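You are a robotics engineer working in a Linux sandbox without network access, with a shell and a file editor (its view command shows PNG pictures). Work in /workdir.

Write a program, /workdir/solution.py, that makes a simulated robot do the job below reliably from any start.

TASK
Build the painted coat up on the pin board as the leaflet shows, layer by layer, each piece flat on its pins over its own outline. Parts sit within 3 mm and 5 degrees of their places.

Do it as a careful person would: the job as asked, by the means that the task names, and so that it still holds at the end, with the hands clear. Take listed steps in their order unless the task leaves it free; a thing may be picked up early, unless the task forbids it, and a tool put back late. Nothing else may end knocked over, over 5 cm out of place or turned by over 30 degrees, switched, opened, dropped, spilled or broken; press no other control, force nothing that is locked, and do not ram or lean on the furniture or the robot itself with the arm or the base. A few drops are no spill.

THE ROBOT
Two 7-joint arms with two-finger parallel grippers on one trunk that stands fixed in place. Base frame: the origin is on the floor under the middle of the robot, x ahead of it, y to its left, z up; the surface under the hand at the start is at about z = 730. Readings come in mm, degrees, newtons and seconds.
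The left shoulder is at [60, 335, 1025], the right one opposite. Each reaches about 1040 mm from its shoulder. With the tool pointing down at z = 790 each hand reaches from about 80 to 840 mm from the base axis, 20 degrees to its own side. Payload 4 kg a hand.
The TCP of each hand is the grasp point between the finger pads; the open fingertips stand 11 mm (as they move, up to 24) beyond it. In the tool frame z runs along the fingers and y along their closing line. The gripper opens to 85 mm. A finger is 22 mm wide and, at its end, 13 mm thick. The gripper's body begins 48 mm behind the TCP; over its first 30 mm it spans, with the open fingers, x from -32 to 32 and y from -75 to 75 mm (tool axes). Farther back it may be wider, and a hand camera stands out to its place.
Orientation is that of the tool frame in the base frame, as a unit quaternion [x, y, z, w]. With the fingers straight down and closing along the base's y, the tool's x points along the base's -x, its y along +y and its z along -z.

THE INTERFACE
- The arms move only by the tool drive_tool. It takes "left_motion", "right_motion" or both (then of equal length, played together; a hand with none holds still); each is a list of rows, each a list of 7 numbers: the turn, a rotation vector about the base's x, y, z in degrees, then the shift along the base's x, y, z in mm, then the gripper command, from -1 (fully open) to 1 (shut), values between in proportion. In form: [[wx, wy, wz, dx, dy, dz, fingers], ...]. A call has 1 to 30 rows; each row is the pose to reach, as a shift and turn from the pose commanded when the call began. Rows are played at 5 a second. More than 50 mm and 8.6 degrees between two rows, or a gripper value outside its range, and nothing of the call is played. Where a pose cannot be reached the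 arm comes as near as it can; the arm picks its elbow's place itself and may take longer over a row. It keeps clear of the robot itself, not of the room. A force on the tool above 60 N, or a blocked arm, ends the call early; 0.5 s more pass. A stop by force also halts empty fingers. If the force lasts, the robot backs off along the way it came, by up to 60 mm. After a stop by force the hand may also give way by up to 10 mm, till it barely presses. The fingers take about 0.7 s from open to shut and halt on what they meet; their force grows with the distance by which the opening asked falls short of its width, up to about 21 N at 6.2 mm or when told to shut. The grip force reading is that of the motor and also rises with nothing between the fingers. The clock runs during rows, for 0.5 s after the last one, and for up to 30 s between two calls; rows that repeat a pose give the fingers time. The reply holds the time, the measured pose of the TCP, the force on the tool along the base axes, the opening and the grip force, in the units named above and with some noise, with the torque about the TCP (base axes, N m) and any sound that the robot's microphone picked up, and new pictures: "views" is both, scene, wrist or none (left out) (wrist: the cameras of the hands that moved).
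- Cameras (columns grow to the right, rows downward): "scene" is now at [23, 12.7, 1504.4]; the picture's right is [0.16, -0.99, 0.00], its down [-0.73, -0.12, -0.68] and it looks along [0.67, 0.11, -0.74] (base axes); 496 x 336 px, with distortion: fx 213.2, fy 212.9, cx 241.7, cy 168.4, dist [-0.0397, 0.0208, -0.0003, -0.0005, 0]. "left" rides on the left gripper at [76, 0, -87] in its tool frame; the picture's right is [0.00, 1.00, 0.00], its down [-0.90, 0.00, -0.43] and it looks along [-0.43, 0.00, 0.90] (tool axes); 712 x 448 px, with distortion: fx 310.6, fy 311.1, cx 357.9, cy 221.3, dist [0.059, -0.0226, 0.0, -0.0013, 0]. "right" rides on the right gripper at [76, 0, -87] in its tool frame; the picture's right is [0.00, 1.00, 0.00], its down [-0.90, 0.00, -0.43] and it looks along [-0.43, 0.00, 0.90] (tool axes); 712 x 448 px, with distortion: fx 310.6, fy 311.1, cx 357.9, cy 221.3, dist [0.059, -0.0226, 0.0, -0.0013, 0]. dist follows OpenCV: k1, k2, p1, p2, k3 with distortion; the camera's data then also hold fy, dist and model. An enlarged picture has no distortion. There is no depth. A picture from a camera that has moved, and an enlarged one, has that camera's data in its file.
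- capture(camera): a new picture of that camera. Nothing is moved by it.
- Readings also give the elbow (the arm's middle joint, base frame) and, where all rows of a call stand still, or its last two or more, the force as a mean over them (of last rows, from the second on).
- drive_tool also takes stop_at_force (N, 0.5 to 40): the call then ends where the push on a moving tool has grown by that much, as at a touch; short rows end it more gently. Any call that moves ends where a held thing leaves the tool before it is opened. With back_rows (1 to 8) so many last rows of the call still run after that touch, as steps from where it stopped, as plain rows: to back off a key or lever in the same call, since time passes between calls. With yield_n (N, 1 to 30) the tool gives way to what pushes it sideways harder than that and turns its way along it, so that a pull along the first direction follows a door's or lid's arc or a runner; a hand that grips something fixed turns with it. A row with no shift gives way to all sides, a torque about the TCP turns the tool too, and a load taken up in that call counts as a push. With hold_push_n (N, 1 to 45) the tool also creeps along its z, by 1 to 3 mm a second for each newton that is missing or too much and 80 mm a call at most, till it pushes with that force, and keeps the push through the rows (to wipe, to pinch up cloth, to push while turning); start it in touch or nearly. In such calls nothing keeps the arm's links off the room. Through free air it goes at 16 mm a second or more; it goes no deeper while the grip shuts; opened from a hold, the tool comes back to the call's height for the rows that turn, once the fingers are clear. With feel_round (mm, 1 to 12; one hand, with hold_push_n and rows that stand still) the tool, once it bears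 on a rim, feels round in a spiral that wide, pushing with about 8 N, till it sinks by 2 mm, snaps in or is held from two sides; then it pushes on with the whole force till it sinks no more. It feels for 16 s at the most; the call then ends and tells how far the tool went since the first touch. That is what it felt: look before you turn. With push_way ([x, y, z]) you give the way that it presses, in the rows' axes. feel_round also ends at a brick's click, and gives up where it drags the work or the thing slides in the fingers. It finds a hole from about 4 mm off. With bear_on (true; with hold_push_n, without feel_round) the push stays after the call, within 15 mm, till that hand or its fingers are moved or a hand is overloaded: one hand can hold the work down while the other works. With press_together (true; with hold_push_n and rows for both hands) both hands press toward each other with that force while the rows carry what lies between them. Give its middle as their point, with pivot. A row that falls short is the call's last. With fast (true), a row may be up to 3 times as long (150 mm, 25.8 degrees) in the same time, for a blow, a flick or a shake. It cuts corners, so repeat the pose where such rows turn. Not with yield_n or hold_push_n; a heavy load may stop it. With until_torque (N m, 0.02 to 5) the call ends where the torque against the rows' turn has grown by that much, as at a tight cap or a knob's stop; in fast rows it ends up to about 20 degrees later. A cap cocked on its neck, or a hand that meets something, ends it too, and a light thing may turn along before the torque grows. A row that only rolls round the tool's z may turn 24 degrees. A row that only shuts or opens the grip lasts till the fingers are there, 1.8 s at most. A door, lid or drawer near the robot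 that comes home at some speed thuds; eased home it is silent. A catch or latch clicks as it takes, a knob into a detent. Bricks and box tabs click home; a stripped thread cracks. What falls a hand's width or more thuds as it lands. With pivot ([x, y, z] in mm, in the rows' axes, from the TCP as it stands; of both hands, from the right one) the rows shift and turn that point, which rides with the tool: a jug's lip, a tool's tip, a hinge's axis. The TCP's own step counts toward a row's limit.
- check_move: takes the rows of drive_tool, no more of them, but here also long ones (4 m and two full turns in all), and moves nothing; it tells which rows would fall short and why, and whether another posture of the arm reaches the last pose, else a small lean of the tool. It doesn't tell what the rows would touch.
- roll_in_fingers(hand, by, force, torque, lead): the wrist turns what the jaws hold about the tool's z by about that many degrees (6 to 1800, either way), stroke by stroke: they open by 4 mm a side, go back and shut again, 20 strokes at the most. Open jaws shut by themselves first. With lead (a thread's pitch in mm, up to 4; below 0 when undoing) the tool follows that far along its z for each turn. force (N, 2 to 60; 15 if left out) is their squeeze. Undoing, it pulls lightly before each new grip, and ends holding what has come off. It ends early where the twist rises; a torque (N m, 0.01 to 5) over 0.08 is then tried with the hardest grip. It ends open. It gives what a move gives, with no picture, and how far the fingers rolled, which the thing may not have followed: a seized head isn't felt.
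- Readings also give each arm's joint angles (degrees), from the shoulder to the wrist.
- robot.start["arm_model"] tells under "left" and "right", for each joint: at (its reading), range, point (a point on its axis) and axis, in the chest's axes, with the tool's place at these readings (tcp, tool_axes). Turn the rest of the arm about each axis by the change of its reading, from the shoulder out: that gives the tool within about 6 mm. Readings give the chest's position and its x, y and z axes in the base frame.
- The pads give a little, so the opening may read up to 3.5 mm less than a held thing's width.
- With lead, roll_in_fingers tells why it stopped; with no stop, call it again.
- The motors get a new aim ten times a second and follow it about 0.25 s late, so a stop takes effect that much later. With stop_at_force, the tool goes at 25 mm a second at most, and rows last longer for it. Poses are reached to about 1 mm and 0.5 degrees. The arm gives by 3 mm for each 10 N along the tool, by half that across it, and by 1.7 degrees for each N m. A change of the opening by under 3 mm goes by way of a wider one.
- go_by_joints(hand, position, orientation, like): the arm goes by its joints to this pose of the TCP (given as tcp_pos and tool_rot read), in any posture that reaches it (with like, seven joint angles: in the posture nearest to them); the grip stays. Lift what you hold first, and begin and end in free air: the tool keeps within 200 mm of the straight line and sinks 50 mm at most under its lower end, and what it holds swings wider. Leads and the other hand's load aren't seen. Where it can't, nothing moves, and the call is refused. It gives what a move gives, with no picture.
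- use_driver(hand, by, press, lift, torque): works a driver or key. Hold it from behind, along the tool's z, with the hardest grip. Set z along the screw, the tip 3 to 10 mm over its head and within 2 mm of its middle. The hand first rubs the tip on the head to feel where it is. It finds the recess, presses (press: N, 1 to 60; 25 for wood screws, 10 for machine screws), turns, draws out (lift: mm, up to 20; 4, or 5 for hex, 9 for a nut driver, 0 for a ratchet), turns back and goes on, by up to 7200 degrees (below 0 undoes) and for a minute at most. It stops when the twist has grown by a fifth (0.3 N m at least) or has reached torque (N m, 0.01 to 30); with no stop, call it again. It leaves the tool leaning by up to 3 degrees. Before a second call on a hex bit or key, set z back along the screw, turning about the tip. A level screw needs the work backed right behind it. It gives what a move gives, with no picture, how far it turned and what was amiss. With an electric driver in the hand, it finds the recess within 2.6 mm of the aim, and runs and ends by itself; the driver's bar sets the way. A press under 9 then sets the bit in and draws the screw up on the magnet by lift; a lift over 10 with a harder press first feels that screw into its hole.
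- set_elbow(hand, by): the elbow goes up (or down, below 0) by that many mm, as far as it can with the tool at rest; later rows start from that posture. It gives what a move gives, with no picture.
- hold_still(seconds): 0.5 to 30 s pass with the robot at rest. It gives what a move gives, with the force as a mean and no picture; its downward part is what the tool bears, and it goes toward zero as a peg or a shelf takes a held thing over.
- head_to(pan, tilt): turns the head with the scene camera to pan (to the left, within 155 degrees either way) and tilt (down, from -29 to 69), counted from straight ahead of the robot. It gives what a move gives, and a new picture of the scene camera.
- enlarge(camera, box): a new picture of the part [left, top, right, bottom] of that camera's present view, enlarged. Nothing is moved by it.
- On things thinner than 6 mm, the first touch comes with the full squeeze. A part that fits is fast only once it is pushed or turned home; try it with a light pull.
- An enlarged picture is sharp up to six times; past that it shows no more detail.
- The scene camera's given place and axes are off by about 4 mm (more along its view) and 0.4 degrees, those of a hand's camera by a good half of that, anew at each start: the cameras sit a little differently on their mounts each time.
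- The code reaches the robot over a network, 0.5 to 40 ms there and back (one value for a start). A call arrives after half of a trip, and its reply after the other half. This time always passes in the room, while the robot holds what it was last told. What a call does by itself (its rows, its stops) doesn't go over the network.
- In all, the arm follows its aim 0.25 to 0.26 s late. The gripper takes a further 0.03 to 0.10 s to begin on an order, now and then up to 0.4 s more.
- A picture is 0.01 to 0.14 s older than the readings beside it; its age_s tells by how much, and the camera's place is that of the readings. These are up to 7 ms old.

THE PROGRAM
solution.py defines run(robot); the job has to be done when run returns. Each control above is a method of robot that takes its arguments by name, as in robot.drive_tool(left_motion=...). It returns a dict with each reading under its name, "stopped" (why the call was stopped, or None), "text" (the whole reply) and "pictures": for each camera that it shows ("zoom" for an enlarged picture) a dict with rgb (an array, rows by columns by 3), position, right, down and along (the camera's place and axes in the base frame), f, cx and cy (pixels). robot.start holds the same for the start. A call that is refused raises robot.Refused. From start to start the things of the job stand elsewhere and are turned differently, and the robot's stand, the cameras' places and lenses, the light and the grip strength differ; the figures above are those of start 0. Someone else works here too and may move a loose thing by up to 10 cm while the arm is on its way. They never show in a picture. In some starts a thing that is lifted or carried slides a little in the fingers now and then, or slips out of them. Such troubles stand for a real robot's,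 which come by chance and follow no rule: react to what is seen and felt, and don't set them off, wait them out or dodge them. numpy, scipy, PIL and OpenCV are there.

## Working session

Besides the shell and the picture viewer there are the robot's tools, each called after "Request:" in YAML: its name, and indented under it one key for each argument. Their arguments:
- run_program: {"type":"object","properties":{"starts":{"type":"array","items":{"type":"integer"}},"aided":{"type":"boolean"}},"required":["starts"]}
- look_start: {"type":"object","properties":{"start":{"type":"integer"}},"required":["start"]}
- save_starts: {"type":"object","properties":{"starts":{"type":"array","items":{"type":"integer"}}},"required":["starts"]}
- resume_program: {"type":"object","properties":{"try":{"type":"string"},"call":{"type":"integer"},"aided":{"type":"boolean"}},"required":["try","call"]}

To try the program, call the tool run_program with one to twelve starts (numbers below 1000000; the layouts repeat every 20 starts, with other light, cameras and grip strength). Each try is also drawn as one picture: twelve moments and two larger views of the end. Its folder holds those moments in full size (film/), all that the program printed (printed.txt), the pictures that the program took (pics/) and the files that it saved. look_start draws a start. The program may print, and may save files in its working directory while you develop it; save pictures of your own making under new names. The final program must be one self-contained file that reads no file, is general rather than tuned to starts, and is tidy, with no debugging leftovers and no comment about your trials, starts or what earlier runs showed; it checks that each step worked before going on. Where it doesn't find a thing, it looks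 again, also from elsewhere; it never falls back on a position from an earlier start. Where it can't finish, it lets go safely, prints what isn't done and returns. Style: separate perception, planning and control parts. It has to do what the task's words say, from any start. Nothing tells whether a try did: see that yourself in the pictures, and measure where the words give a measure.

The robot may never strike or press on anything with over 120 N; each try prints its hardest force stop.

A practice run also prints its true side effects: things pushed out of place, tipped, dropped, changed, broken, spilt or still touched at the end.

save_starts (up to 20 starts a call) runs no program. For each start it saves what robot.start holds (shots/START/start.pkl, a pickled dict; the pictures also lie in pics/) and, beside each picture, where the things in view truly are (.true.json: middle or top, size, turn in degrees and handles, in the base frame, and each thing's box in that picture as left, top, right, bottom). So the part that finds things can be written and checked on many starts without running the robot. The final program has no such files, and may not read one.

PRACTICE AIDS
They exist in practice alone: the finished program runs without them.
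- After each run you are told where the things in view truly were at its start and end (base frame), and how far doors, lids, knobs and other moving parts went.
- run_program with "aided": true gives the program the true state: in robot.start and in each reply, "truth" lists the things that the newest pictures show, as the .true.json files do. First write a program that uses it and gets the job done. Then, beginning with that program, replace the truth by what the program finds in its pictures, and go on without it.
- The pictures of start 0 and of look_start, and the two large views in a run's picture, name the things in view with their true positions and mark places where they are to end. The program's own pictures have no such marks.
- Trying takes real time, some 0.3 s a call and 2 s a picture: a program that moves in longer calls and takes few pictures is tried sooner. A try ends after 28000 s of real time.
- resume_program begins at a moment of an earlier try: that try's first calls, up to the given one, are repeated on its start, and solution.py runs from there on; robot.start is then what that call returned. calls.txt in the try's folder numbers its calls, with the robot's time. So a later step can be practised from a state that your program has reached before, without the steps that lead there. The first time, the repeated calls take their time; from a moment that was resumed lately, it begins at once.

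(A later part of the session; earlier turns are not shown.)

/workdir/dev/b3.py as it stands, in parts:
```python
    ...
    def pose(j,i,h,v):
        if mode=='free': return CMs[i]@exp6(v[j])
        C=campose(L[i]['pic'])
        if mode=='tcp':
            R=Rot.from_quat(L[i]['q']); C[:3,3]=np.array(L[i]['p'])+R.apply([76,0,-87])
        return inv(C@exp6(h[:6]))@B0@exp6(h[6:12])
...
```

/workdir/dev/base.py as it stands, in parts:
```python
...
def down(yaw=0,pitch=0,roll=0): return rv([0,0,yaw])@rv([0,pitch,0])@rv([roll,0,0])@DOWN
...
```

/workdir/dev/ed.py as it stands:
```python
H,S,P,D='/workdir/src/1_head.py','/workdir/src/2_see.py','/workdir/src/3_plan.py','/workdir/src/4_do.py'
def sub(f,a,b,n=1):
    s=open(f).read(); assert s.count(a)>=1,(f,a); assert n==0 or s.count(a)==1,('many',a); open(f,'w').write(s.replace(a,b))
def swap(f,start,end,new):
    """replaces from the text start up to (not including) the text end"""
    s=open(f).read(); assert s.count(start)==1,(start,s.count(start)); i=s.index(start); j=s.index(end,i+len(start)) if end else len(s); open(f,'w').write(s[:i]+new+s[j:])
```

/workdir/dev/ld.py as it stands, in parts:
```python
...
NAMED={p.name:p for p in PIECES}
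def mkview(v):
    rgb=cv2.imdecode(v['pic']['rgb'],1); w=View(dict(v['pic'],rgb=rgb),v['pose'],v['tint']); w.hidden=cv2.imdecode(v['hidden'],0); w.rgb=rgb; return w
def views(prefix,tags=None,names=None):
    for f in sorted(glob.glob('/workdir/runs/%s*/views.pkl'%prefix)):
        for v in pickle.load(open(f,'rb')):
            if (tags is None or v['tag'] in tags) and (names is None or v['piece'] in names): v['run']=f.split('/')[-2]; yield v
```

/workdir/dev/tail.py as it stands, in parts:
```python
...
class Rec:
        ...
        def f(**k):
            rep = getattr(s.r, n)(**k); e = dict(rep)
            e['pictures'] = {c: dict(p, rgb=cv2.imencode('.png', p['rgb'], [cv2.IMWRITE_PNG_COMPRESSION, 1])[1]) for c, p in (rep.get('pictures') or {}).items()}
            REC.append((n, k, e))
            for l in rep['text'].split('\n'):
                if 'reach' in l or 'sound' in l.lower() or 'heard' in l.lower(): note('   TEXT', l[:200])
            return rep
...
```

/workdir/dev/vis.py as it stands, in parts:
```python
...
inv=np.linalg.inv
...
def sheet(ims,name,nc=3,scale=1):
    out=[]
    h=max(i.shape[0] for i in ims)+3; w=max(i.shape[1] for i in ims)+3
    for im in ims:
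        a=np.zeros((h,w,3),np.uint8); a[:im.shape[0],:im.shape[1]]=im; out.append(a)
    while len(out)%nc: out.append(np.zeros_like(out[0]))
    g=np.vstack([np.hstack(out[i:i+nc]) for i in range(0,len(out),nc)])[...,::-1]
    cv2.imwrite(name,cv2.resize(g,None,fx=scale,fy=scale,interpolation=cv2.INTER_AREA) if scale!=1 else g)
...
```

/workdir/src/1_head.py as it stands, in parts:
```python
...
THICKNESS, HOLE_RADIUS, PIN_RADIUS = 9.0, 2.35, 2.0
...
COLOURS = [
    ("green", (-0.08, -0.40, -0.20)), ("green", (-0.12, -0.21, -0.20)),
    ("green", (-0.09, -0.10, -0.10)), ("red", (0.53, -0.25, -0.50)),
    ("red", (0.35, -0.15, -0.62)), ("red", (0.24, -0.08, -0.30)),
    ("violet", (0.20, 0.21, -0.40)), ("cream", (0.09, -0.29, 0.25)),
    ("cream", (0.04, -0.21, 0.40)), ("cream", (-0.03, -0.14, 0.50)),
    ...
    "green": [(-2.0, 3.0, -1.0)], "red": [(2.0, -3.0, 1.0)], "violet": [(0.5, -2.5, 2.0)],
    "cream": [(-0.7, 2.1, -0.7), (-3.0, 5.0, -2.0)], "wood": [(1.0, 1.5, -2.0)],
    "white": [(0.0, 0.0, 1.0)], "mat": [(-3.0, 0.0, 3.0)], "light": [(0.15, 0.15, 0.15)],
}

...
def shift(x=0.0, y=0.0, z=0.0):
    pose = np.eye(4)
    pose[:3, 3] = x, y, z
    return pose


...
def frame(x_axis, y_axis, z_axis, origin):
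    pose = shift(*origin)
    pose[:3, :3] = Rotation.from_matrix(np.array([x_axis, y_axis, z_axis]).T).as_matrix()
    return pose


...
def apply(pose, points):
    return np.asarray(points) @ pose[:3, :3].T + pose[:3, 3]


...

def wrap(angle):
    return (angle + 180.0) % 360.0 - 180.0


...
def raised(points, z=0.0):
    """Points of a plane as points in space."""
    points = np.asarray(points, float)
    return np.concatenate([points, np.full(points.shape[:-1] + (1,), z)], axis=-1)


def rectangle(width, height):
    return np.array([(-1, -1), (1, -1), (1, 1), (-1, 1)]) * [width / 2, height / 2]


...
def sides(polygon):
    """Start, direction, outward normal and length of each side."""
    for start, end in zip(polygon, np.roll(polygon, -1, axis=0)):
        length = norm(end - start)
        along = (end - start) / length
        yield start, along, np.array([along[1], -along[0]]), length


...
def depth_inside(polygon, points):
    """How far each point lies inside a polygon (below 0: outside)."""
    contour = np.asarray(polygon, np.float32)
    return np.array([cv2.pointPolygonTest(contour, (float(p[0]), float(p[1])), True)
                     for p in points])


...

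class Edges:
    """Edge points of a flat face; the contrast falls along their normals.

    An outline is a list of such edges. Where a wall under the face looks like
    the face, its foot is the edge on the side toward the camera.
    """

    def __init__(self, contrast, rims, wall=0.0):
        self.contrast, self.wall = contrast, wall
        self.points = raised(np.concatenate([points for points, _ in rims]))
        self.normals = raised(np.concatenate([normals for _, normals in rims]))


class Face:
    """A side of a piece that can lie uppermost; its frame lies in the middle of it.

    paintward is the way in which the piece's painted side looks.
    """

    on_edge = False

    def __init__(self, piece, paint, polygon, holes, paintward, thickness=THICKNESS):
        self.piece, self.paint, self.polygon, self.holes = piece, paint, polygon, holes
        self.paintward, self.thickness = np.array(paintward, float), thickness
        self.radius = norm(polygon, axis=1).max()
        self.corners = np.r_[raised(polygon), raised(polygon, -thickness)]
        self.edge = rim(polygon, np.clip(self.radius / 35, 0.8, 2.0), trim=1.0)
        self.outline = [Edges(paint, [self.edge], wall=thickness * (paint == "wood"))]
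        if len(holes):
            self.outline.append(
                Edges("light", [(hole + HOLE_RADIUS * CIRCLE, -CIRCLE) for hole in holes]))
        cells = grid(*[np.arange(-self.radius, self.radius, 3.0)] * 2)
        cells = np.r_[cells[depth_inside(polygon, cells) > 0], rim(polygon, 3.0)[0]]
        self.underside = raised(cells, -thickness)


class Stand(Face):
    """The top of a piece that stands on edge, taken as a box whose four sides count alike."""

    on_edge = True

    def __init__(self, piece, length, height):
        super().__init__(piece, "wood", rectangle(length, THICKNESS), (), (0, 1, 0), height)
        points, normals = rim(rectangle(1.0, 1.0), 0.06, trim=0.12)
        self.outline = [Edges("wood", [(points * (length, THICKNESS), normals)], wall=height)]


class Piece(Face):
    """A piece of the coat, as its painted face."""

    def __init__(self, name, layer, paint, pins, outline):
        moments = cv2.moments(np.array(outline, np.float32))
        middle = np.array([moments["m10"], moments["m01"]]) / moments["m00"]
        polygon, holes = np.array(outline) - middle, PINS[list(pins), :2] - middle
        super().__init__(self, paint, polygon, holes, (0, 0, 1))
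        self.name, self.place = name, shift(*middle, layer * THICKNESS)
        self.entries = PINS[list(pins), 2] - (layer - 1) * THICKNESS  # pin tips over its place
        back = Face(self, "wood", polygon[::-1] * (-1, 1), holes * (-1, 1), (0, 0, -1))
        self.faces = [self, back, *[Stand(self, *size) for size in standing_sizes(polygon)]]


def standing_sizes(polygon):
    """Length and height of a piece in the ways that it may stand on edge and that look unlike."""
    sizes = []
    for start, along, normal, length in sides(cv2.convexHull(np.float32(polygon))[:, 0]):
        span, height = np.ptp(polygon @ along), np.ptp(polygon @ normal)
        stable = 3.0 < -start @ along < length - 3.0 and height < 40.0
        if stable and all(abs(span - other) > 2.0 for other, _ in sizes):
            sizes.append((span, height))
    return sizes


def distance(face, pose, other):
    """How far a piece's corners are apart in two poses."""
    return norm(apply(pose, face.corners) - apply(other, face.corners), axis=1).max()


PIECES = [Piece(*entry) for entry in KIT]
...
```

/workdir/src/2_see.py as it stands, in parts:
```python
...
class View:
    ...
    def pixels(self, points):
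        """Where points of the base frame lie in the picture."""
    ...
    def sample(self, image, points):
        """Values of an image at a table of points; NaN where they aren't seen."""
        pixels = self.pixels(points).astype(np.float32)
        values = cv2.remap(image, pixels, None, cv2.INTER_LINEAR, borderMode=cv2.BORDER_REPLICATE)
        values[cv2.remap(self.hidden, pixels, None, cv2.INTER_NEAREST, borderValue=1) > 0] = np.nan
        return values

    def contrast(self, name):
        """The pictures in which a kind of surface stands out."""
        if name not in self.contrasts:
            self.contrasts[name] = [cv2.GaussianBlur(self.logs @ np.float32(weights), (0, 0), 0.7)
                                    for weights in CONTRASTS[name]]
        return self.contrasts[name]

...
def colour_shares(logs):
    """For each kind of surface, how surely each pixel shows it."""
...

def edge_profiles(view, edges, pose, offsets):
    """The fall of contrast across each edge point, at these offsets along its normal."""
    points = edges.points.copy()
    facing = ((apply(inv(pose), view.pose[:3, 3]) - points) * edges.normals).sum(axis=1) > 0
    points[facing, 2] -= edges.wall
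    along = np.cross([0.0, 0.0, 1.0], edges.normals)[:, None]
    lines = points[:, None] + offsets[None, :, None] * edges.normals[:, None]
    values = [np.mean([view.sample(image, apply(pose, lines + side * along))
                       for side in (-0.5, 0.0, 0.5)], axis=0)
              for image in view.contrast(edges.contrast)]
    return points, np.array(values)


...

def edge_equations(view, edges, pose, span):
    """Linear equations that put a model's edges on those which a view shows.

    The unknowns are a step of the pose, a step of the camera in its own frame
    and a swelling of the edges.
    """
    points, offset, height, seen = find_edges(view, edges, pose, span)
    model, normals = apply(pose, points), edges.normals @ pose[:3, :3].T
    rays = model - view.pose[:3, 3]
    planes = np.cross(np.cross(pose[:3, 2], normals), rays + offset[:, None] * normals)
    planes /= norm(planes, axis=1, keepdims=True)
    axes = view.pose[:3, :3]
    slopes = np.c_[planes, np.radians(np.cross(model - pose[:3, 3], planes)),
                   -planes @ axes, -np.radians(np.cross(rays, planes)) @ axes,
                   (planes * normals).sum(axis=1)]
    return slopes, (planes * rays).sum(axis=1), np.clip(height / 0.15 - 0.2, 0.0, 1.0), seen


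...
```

View /workdir/dev/a.png

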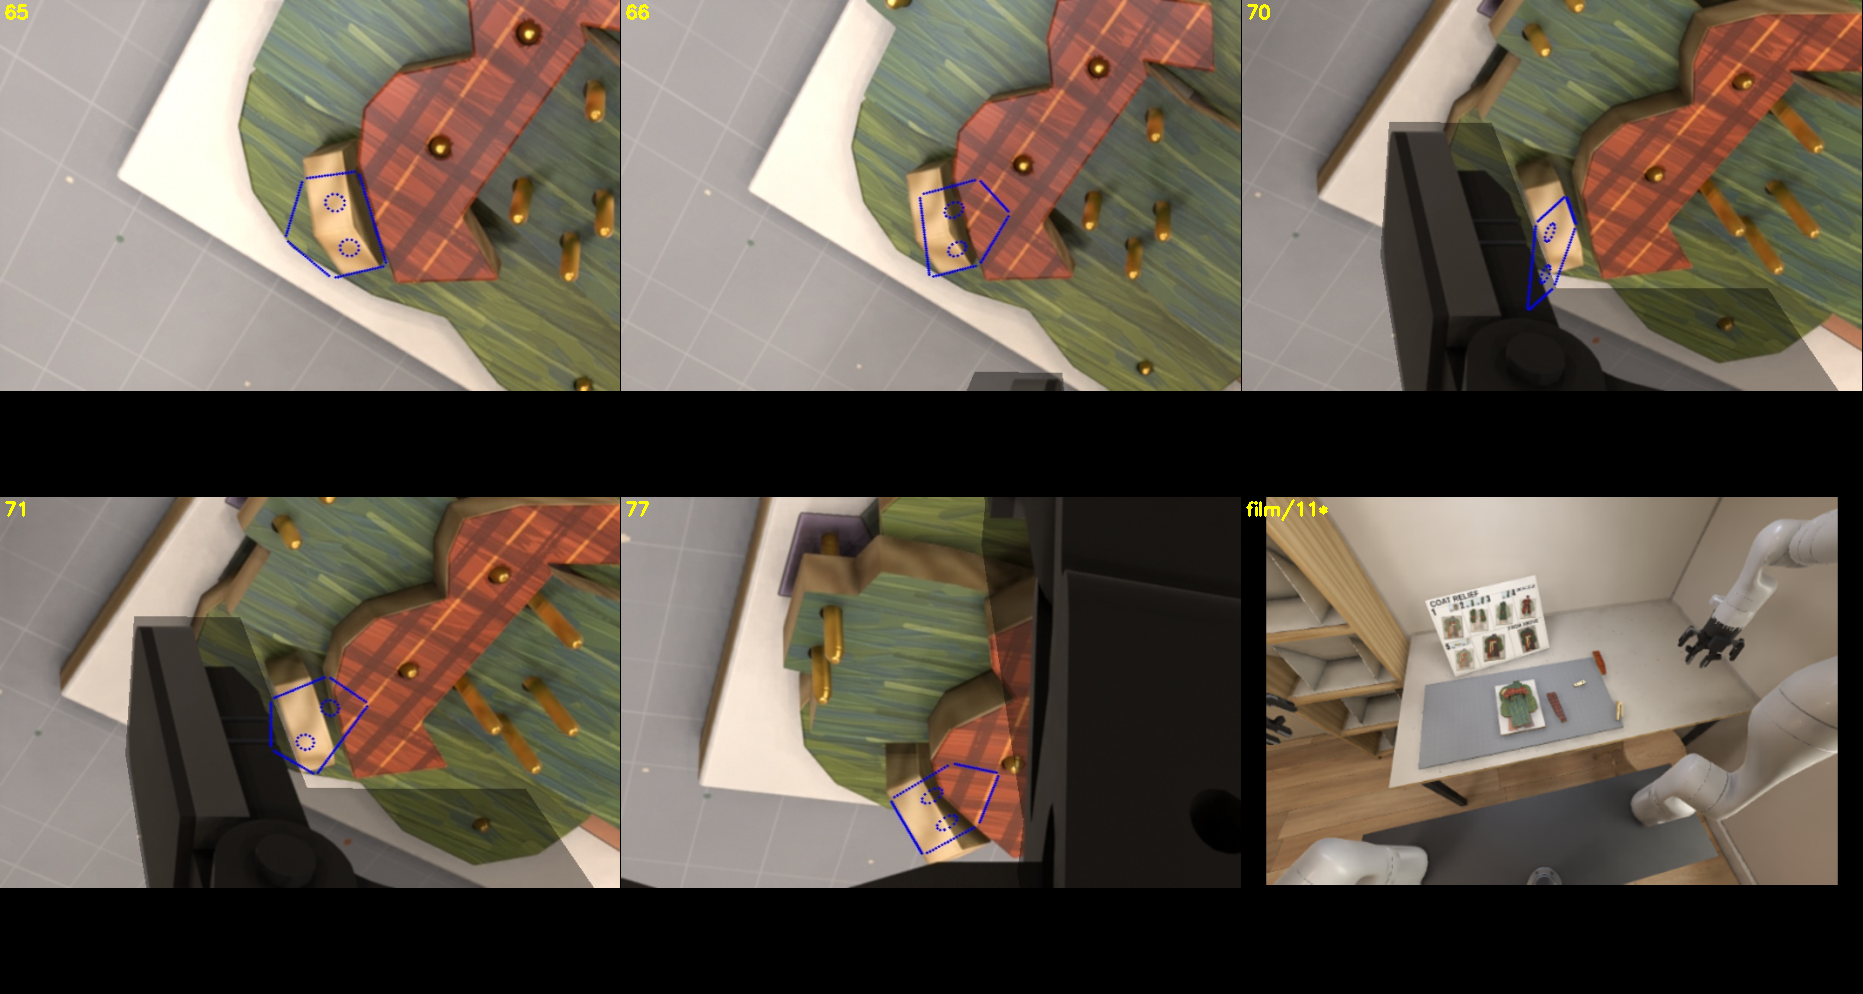

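```bash
cd /workdir && cp -r src bak/src_024 && cat > dev/e26.py <<'E'
from ed import *
# --- kit / geometry
sub(H,'''"cream": [(-0.7, 2.1, -0.7), (-3.0, 5.0, -2.0)], "wood": [(1.0, 1.5, -2.0)],
    "white"''','''"cream": [(-0.7, 2.1, -0.7), (-3.0, 5.0, -2.0)],
    "wood": [(1.0, 1.5, -2.0), (-1.0, 1.5, -0.5), (2.0, -2.0, 0.0)],
    "white"''')
swap(H,'class Edges:','class Face:','''class Edges:
    """Edge points of a flat face; the contrast falls along their normals.

    An outline is a list of such edges. Where a wall under the face looks like
    the face, its foot is the edge on the side toward the camera.
    """

    def __init__(self, contrast, rims, wall=0.0):
        self.contrasts, self.wall = [contrast], wall
        self.points, self.normals = (raised(np.concatenate(part)) for part in zip(*rims))

    def seen_from(self, eye):
        """The points, their normals and the directions of the edge."""
        facing = ((eye - self.points) * self.normals).sum(axis=1) > 0
        points = self.points - np.outer(facing, (0.0, 0.0, self.wall))
        return points, self.normals, np.cross((0.0, 0.0, 1.0), self.normals)


class Silhouette:
    """The edges at which a piece ends against whatever lies behind it."""

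    def __init__(self, piece, pose):
        hull = cv2.convexHull(np.float32(piece.polygon))[:, 0]
        outer = depth_inside(hull, piece.edge[0]) < 2.0
        points, normals = (raised(part[outer]) for part in piece.edge)
        up = np.tile((0.0, 0.0, 1.0), (len(points), 1))
        parts = [(points, normals, up), (points - THICKNESS * up, normals, -up)]
        walls = list(sides(hull))
        for (corner, _, after, _), (_, _, before, _) in zip(walls, np.roll(np.array(walls, object), 1, 0)):
            parts += [(raised([corner], -depth), raised([before]), raised([after]))
                      for depth in np.arange(1.5, THICKNESS, 1.5)]
        points, *normals = map(np.concatenate, zip(*parts))
        self.contrasts, self.points = ["wood", piece.paint], apply(pose, points)
        self.normals = np.array(normals) @ pose[:3, :3].T

    def seen_from(self, eye):
        """The points between a face that is seen and one that isn't, with normals and directions."""
        one, other = (self.normals * (eye - self.points)).sum(axis=2)
        edge = one * other < 0
        normals = (abs(other[:, None]) * self.normals[0] + abs(one[:, None]) * self.normals[1])[edge]
        along = np.cross(*self.normals[:, edge])
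        return self.points[edge], unit(normals), unit(along)


''')
sub(H,'''def wrap(angle):''','''def unit(vectors):
    return vectors / norm(vectors, axis=-1, keepdims=True)


def wrap(angle):''')
swap(H,'class Stand(Face):','class Piece(Face):','''class Stand(Face):
    """The top of the box around a piece that stands on edge; body is the piece's pose in it."""

    on_edge = True

    def __init__(self, piece, down):
        axes = frame((down[1], -down[0], 0.0), (0.0, 0.0, 1.0), (*-down, 0.0), np.zeros(3))
        corners = apply(inv(axes), piece.corners)
        high, size = corners.max(axis=0), np.ptp(corners, axis=0)
        super().__init__(piece, "wood", rectangle(*size[:2]), (), (0, 1, 0), size[2])
        self.body = shift(*size * (0.5, 0.5, 0.0) - high) @ inv(axes)
        self.corners = apply(self.body, piece.corners)
        self.outline = [Silhouette(piece, self.body)]


''')
sub(H,"[Stand(self, *size) for size in standing_sizes(polygon)]","[Stand(self, down) for down in footings(polygon)]")
swap(H,'def standing_sizes','def distance(','''def footings(polygon):
    """The normals of the sides on which a piece may stand."""
    found = []
    for start, along, normal, length in sides(cv2.convexHull(np.float32(polygon))[:, 0]):
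        stable = 3.0 < -start @ along < length - 3.0 and np.ptp(polygon @ normal) < 50.0
        if stable and all(normal @ other < 0.95 for other in found):
            found.append(normal)
    return found


''')
# --- perception
swap(S,'def edge_profiles','def edge_equations','''def edge_profiles(view, contrasts, pose, points, normals, along, offsets):
    """The contrasts across each edge point, at these offsets along its normal."""
    lines = points[:, None] + offsets[None, :, None] * normals[:, None]
    return np.array([np.mean([view.sample(image, apply(pose, lines + side * along[:, None]))
                              for side in (-0.5, 0.0, 0.5)], axis=0)
                     for name in contrasts for image in view.contrast(name)])


def find_edges(view, contrasts, pose, edge, span):
    """Looks within span of each edge point for a step down in one of the contrasts.

    Gives the offset of each step, its height and whether the place is in view.
    """
    pixel = norm(pose[:3, 3] - view.pose[:3, 3]) / view.focal[0]
    step = max(span / 12, pixel / 4)
    reach, width = max(3, round(span / step)), max(2, round(max(span / 3, 2 * pixel) / step))
    offsets = step * np.arange(-reach - 2 * width, reach + 2 * width + 1)
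    values = edge_profiles(view, contrasts, pose, *edge, offsets)
    seen = np.isfinite(values[0]).all(axis=1)
    taps = np.arange(-2 * width, 2 * width + 1)
    kernel = -taps * np.exp(-(taps / width) ** 2)
    kernel /= kernel[kernel > 0].sum()
    windows = np.lib.stride_tricks.sliding_window_view(np.nan_to_num(values), len(taps), axis=2)
    fall = (windows @ kernel).max(axis=0)
    near = 1.0 - 0.4 * np.linspace(-1.0, 1.0, fall.shape[1]) ** 2
    peak = np.clip((np.minimum(fall, 0.3) * near + 0.2 * fall).argmax(axis=1), 1, 2 * reach - 1)
    rows = np.arange(len(fall))
    for _ in range(width):
        rise = np.argmax([fall[rows, peak + k] for k in (-1, 0, 1)], axis=0) - 1
        peak = np.clip(peak + rise, 1, 2 * reach - 1)
    before, top, after = (fall[rows, peak + k] for k in (-1, 0, 1))
    fraction = 0.5 * (before - after) / np.minimum(before - 2 * top + after, -1e-9)
    height = np.where(seen & (top >= np.maximum(before, after)), top, 0.0)
    return (peak - reach + np.clip(fraction, -1, 1)) * step, height, seen


''')
sub(S,'''    points, offset, height, seen = find_edges(view, edges, pose, span)
    model, normals = apply(pose, points), edges.normals @ pose[:3, :3].T
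    rays = model - view.pose[:3, 3]
    planes = np.cross(np.cross(pose[:3, 2], normals), rays + offset[:, None] * normals)
    planes /= norm(planes, axis=1, keepdims=True)
''','''    edge = edges.seen_from(apply(inv(pose), view.pose[:3, 3]))
    offset, height, seen = find_edges(view, edges.contrasts, pose, edge, span)
    model, (normals, along) = apply(pose, edge[0]), np.array(edge[1:]) @ pose[:3, :3].T
    rays = model - view.pose[:3, 3]
    planes = unit(np.cross(along, rays + offset[:, None] * normals))
''')
E
cd dev && python e26.py && cat > t29.py <<'E'
from ld import *
for p in PIECES: print(p.name,[(round(f.polygon[2,0]*2),round(f.thickness)) for f in p.faces[2:]])
# view sets
for run,name,c,n0 in (('024_start32','collar',(535,22,780),65),('024_start29','belt',(396,68,784),95),('024_start37','belt',(381,24,775),96),('024_start28','belt',(426,-9,761),0)):
    print(run)
    for v in views(run,('lead','measure','side'),(name,)):
        if v['n']<n0: continue
        w=mkview(v); u=w.pixels(np.array([c],float))[0]; h,W=w.hidden.shape
        d=np.array(c)-w.pose[:3,3]
        if 30<u[0]<W-30 and 30<u[1]<h-30 and not w.hidden[int(u[1]),int(u[0])]: print('  ',v['n'],v['tag'],v['face'],round(v['q'],2),v['fit'][:3,3].round(),'dir',(d/norm(d)).round(2),round(norm(d)))
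E
python t29.py | awk '/^024/{k=0} {k++} k<22'
```

```text
left sleeve [(134, 46), (134, 46)]
right sleeve [(126, 46)]
underlayer []
bodice [(91, 44), (92, 46)]
collar [(23, 28), (31, 26), (31, 26), (24, 28), (28, 22)]
chestnut skirt panel [(136, 37)]
brown skirt panel [(131, 34), (133, 36)]
belt [(15, 47), (15, 47), (47, 14)]
belt ties [(85, 26), (84, 27)]
024_start32
   65 lead 1 0.37 [535.  39. 746.] dir [ 0.01  0.45 -0.89] 221
   66 lead 1 0.46 [530.  14. 785.] dir [ 0.01  0.45 -0.89] 221
   70 lead 1 0.36 [539.  22. 784.] dir [-0.53  0.4  -0.75] 261
   71 lead 1 0.28 [518.  32. 750.] dir [-0.53  0.4  -0.75] 261
   77 lead 1 0.51 [540.   2. 783.] dir [-0.25  0.83 -0.5 ] 396
   82 lead 1 0.4 [547.  19. 735.] dir [ 0.39 -0.04 -0.92] 214
   83 lead 1 0.44 [529.  21. 780.] dir [ 0.39 -0.04 -0.92] 214
   85 lead 1 0.37 [520.  17. 745.] dir [-0.35 -0.07 -0.93] 212
   86 lead 1 0.41 [536.  16. 789.] dir [-0.35 -0.07 -0.93] 212
   92 lead 1 0.51 [537.  25. 749.] dir [-0.07  0.03 -1.  ] 197
   93 lead 1 0.39 [535.  21. 776.] dir [-0.07  0.03 -1.  ] 197
   95 lead 1 0.52 [528.   7. 749.] dir [-0.08 -0.48 -0.87] 225
   98 lead 1 0.34 [511.  21. 745.] dir [-0.65  0.05 -0.76] 259
   99 lead 1 0.35 [540.  21. 784.] dir [-0.65  0.05 -0.76] 259
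   100 lead 0 0.74 [531.  18. 760.] dir [-0.51 -0.54 -0.67] 294
   101 lead 0 0.7 [541.  29. 773.] dir [-0.51 -0.54 -0.67] 294
   105 measure 0 0.28 [539.  27. 771.] dir [-0.25  0.12 -0.96] 242
   114 lead 1 0.46 [537.  37. 749.] dir [ 0.01  0.45 -0.9 ] 220
   115 lead 1 0.47 [530.  16. 782.] dir [ 0.01  0.45 -0.9 ] 220
   118 lead 1 0.36 [540.  16. 787.] dir [-0.53  0.39 -0.75] 262
024_start29
   95 lead 1 0.45 [397.  69. 791.] dir [-0.18 -0.31 -0.93] 209
   96 lead 1 0.52 [390.  61. 746.] dir [-0.18 -0.31 -0.93] 209
   97 lead 0 0.7 [382.  27. 749.] dir [-0.22 -0.65 -0.73] 271
   98 lead 0 0.76 [393.  56. 784.] dir [-0.22 -0.65 -0.73] 271
   103 lead 0 0.57 [389.  59. 783.] dir [-0.54 -0.63 -0.56] 358
   104 lead 0 0.56 [359.  39. 748.] dir [-0.54 -0.63 -0.56] 358
   109 lead 1 0.25 [345.  89. 747.] dir [-0.57  0.56 -0.6 ] 326
   110 lead 1 0.34 [385.  51. 789.] dir [-0.57  0.56 -0.6 ] 326
   112 lead 1 0.48 [384.  81. 747.] dir [-0.23  0.16 -0.96] 204
   113 lead 1 0.47 [397.  67. 787.] dir [-0.23  0.16 -0.96] 204
   117 lead 1 0.42 [376.  88. 750.] dir [-0.47  0.22 -0.85] 231
   118 lead 1 0.5 [394.  76. 785.] dir [-0.47  0.22 -0.85] 231
   122 lead 1 0.58 [396.  71. 789.] dir [ 0.27 -0.25 -0.93] 209
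   123 lead 1 0.5 [409.  53. 748.] dir [ 0.27 -0.25 -0.93] 209
   124 lead 1 0.52 [407.  64. 747.] dir [ 0.27 -0.25 -0.93] 209
   125 lead 0 0.49 [391.   1. 748.] dir [-0.04 -0.79 -0.61] 323
   126 lead 0 0.52 [395.  52. 783.] dir [-0.04 -0.79 -0.61] 323
   127 lead 1 0.65 [393.  13. 745.] dir [-0.04 -0.79 -0.61] 323
   128 lead 1 0.35 [365.  62. 753.] dir [-0.65 -0.25 -0.72] 275
   129 lead 1 0.43 [394.  78. 783.] dir [-0.65 -0.25 -0.72] 275
024_start37
   96 lead 1 0.63 [381.  25. 783.] dir [-0.29 -0.02 -0.96] 213
   97 lead 1 0.67 [379.  27. 766.] dir [-0.29 -0.02 -0.96] 213
   98 lead 1 0.49 [365.  31. 755.] dir [-0.29 -0.02 -0.96] 213
   99 measure 1 0.62 [379.  26. 782.] dir [ 0.18 -0.18 -0.97] 255
   113 lead 1 0.52 [375.  41. 745.] dir [-0.25  0.42 -0.87] 231
   114 lead 1 0.5 [378.  27. 768.] dir [-0.25  0.42 -0.87] 231
   115 lead 1 0.59 [389.  32. 789.] dir [-0.3  -0.44 -0.85] 240
   116 lead 1 0.49 [379.   2. 746.] dir [-0.3  -0.44 -0.85] 240
   117 lead 1 0.53 [376.  37. 785.] dir [-0.3  -0.44 -0.85] 240
   121 lead 1 0.56 [394.  30. 789.] dir [-0.63 -0.47 -0.62] 329
   122 lead 1 0.48 [359.  -4. 753.] dir [-0.63 -0.47 -0.62] 329
   128 lead 1 0.53 [384.  37. 749.] dir [ 0.18  0.41 -0.9 ] 228
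   129 lead 1 0.51 [381.  23. 780.] dir [ 0.18  0.41 -0.9 ] 228
   152 lead 1 0.65 [381.  25. 783.] dir [-0.29 -0.02 -0.96] 214
   153 lead 1 0.66 [379.  27. 766.] dir [-0.29 -0.02 -0.96] 214
   154 lead 1 0.52 [365.  31. 756.] dir [-0.29 -0.02 -0.96] 214
   155 measure 1 0.6 [379.  26. 781.] dir [ 0.19 -0.18 -0.97] 255
024_start28
   98 measure 0 0.13 [417.   5. 746.] dir [ 0.24 -0.27 -0.93] 238
   99 lead 1 0.39 [425.  -9. 750.] dir [ 0.24 -0.27 -0.93] 239
   100 lead 1 0.3 [417.   1. 782.] dir [ 0.24 -0.27 -0.93] 239
   102 lead 1 0.56 [431. -26. 743.] dir [ 0.13 -0.47 -0.87] 245
   103 lead 1 0.54 [426.  -7. 783.] dir [ 0.13 -0.47 -0.87] 245
   106 lead 1 0.25 [415. -10. 784.] dir [-0.09 -0.83 -0.56] 381
   107 lead 1 0.58 [422. -14. 751.] dir [-0.09 -0.83 -0.56] 381
   109 lead 0 0.34 [415.   1. 748.] dir [-0.31  0.31 -0.9 ] 239
   110 lead 1 0.52 [422.  -8. 751.] dir [-0.31  0.31 -0.9 ] 239
   117 lead 0 0.51 [396.  -1. 749.] dir [-0.71  0.26 -0.66] 324
   118 lead 0 0.51 [443. -18. 782.] dir [-0.71  0.26 -0.66] 324
   119 lead 1 0.58 [443. -16. 782.] dir [-0.71  0.26 -0.66] 324
   120 lead 1 0.59 [411.  -1. 751.] dir [-0.71  0.26 -0.66] 324
   123 lead 1 0.44 [406. -16. 747.] dir [-0.67 -0.26 -0.69] 304
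   127 lead 0 0.77 [430. -39. 781.] dir [-0.05  0.86 -0.51] 415
   130 lead 1 0.66 [429. -51. 783.] dir [-0.05  0.86 -0.51] 415
   131 measure 0 0.18 [429. -39. 778.] dir [-0.16  0.3  -0.94] 276
   132 measure 1 0.16 [425. -48. 784.] dir [-0.16  0.34 -0.93] 280
   147 lead 1 0.56 [431. -26. 744.] dir [ 0.14 -0.47 -0.87] 244
   148 lead 1 0.53 [425.  -5. 783.] dir [ 0.14 -0.47 -0.87] 244
```

```bash
cd /workdir/dev && python - <<'E'
from ed import *
sub(H,'''    found = []
    for start, along, normal, length in sides(cv2.convexHull(np.float32(polygon))[:, 0]):''','''    found, hull = [], cv2.approxPolyDP(cv2.convexHull(np.float32(polygon)), 0.8, True)[:, 0]
    for start, along, normal, length in sides(hull):''')
E
cat > t30.py <<'E'
from ld import *
for p in PIECES: print(p.name,[(round(f.polygon[2,0]*2),round(f.thickness)) for f in p.faces[2:]])
COLOURS[:]=[('shade',c) if c==(0.20,-0.35,-0.70) else (k,c) for k,c in COLOURS]
SETS={'024_start32':('collar',(65,82,85,92,95)),'024_start29':('belt',(95,97,112,117,122)),'024_start37':('belt',(96,99,113,115,128)),'024_start28':('belt',(99,102,109,117,123))}
ims=[]
for run,(name,ns) in SETS.items():
    V={v['n']:v for v in views(run)}
    a=[];b=[]
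    for n in ns:
        w=mkview(V[n]); s=colour_shares(cv2.GaussianBlur(w.logs,(0,0),1.5))
        im=np.stack([s['wood'],s[NAMED[name].paint],s['shade']],-1)*255
        f=lambda i:cv2.resize(i.astype(np.uint8),None,fx=min(370/i.shape[1],215/i.shape[0]),fy=min(370/i.shape[1],215/i.shape[0]),interpolation=cv2.INTER_AREA)
        a.append(f(w.rgb)); b.append(f(im))
    ims+=a+b
sheet(ims,'/workdir/dev/a.png',5)
E
python t30.py
```

```text
left sleeve [(134, 46), (134, 46)]
right sleeve [(126, 46)]
underlayer []
bodice [(91, 44), (92, 46)]
collar [(23, 28), (31, 26), (31, 26), (24, 28), (28, 22)]
chestnut skirt panel [(136, 37)]
brown skirt panel [(131, 34), (133, 36)]
belt [(15, 47), (47, 15), (15, 47), (47, 14)]
belt ties [(85, 26), (84, 27)]
```

View /workdir/dev/a.png

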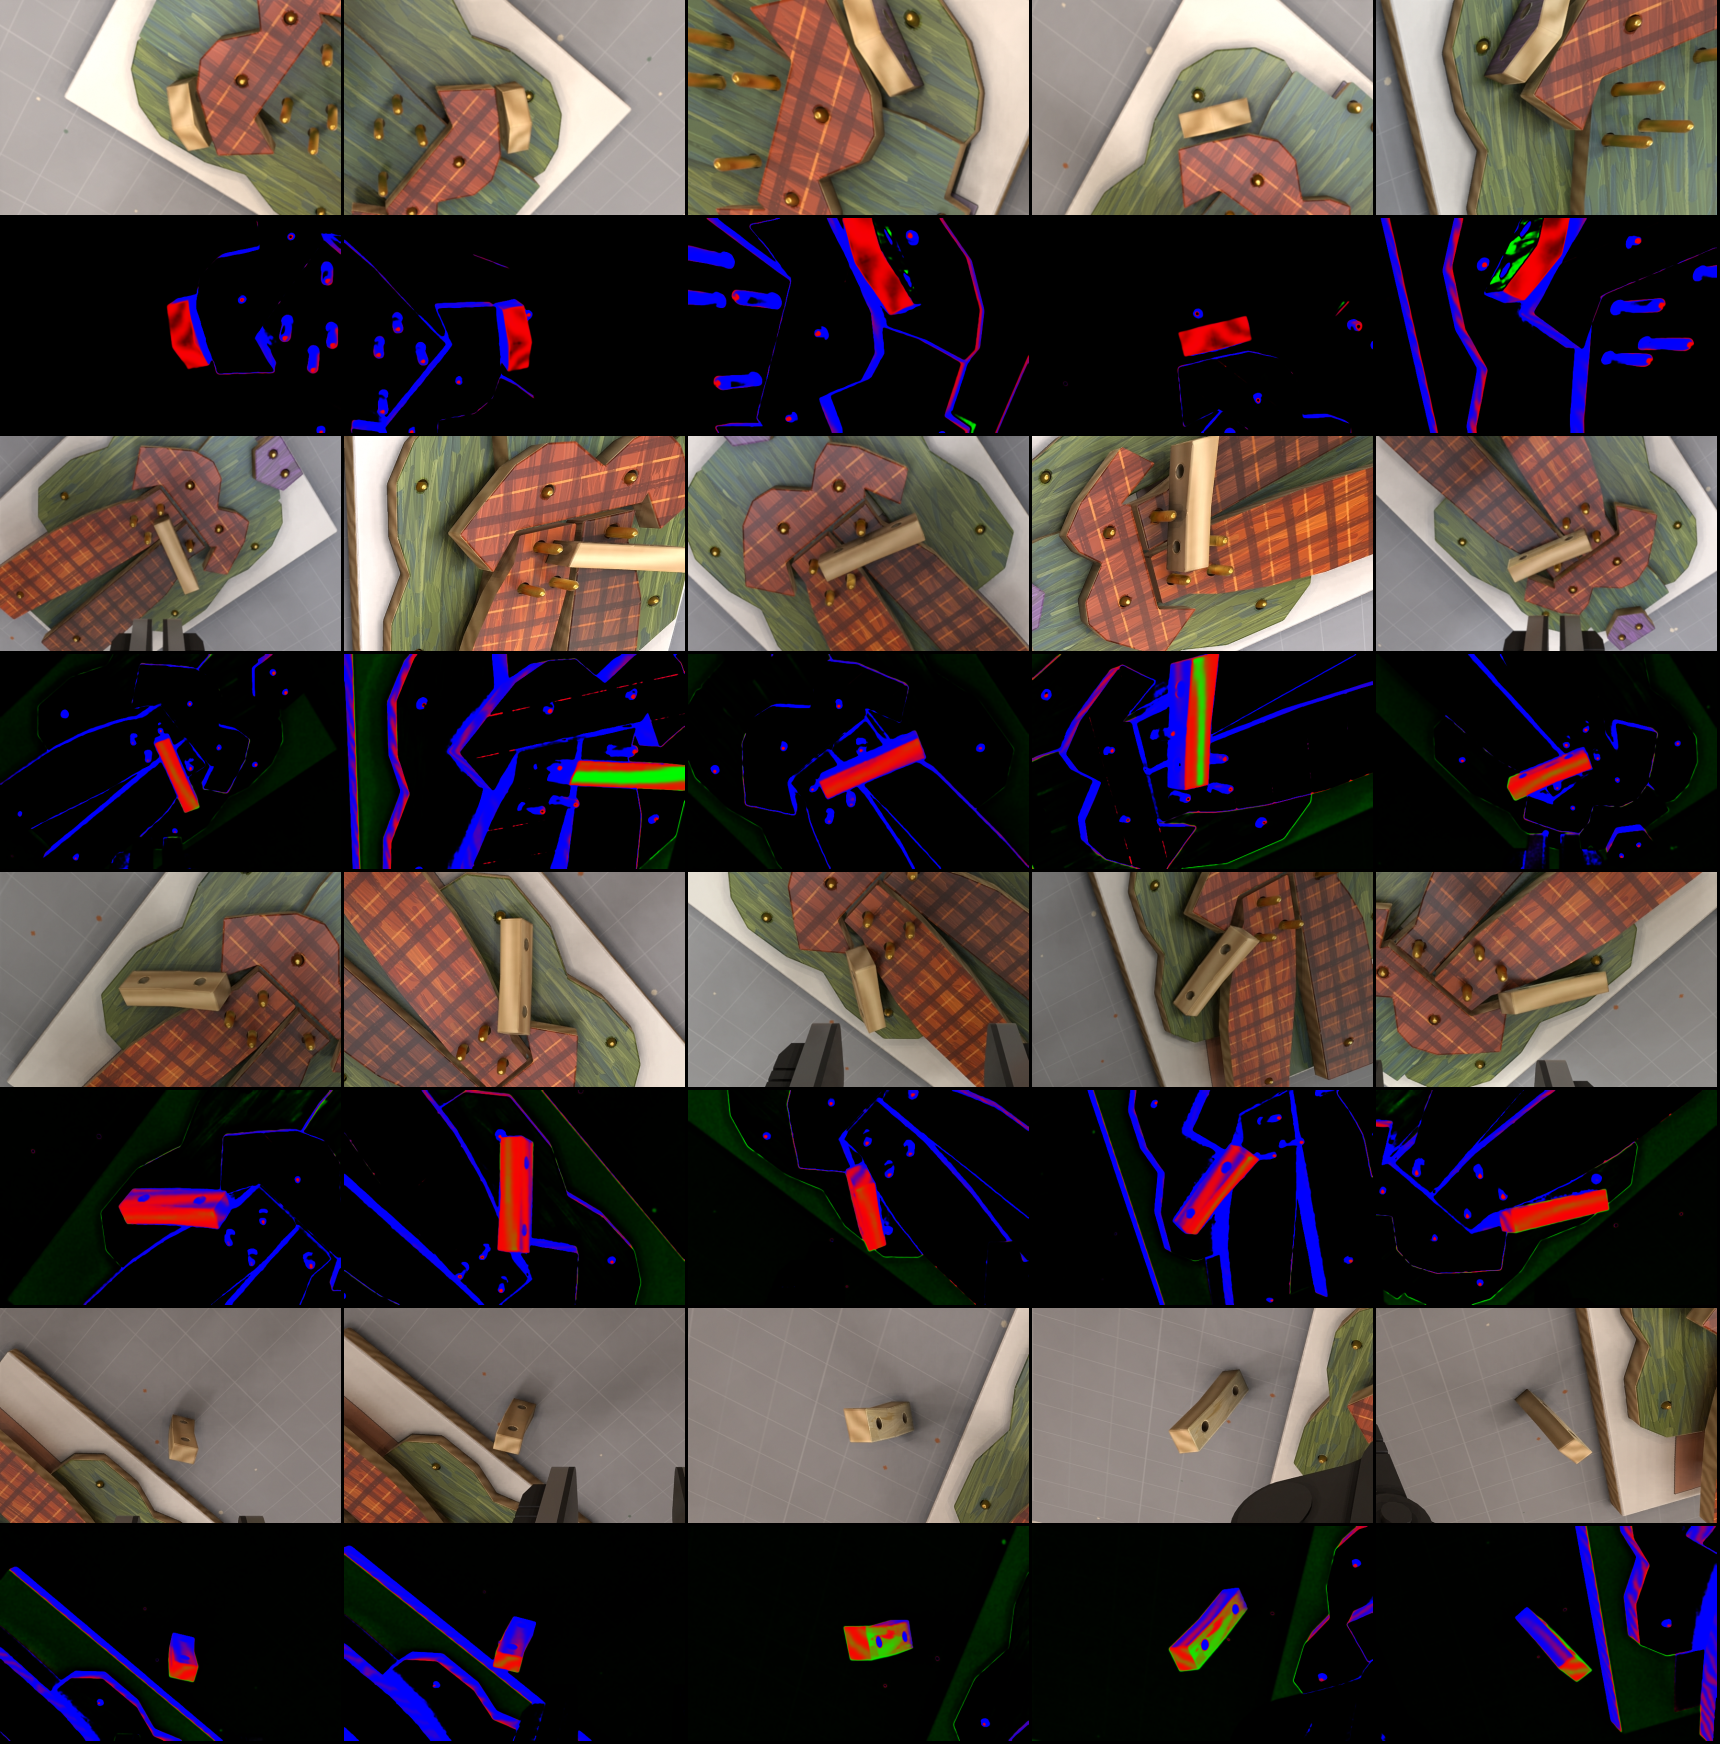

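```bash
cd /workdir/dev && cat > t31.py <<'E'
from ld import *
V={v['n']:v for v in views('024_start32')}
for n,pts in ((95,[(275,130),(290,100),(262,165)]),(85,[(420,60),(440,110)])):
    w=mkview(V[n]); print(w.rgb.shape)
ims=[mkview(V[n]).rgb for n in (95,85,100,61)]
sheet(ims,'/workdir/dev/a.png',2)
for n in (95,85,100,61):
    w=mkview(V[n]); L=cv2.GaussianBlur(w.logs,(0,0),2); c=np.stack([L[...,0]-L[...,1],L[...,2]-L[...,1],L[...,1]],-1)
    m=(c[...,0]>.1)&(c[...,1]>0.0)&(c[...,2]<-.3)&(w.hidden==0); print(n,m.sum(),np.percentile(c[m],[10,50,90],axis=0).round(2).tolist())
E
python t31.py
```

```text
(449, 712, 3)
(449, 712, 3)
95 4022 [[0.17, 0.01, -1.13], [0.2, 0.05, -0.91], [0.23, 0.09, -0.75]]
85 1252 [[0.11, 0.0, -1.01], [0.15, 0.03, -0.74], [0.19, 0.1, -0.56]]
100 9174 [[0.13, 0.03, -1.37], [0.23, 0.09, -1.08], [0.27, 0.16, -0.73]]
61 10281 [[0.16, 0.1, -1.05], [0.2, 0.18, -0.87], [0.24, 0.24, -0.75]]
```

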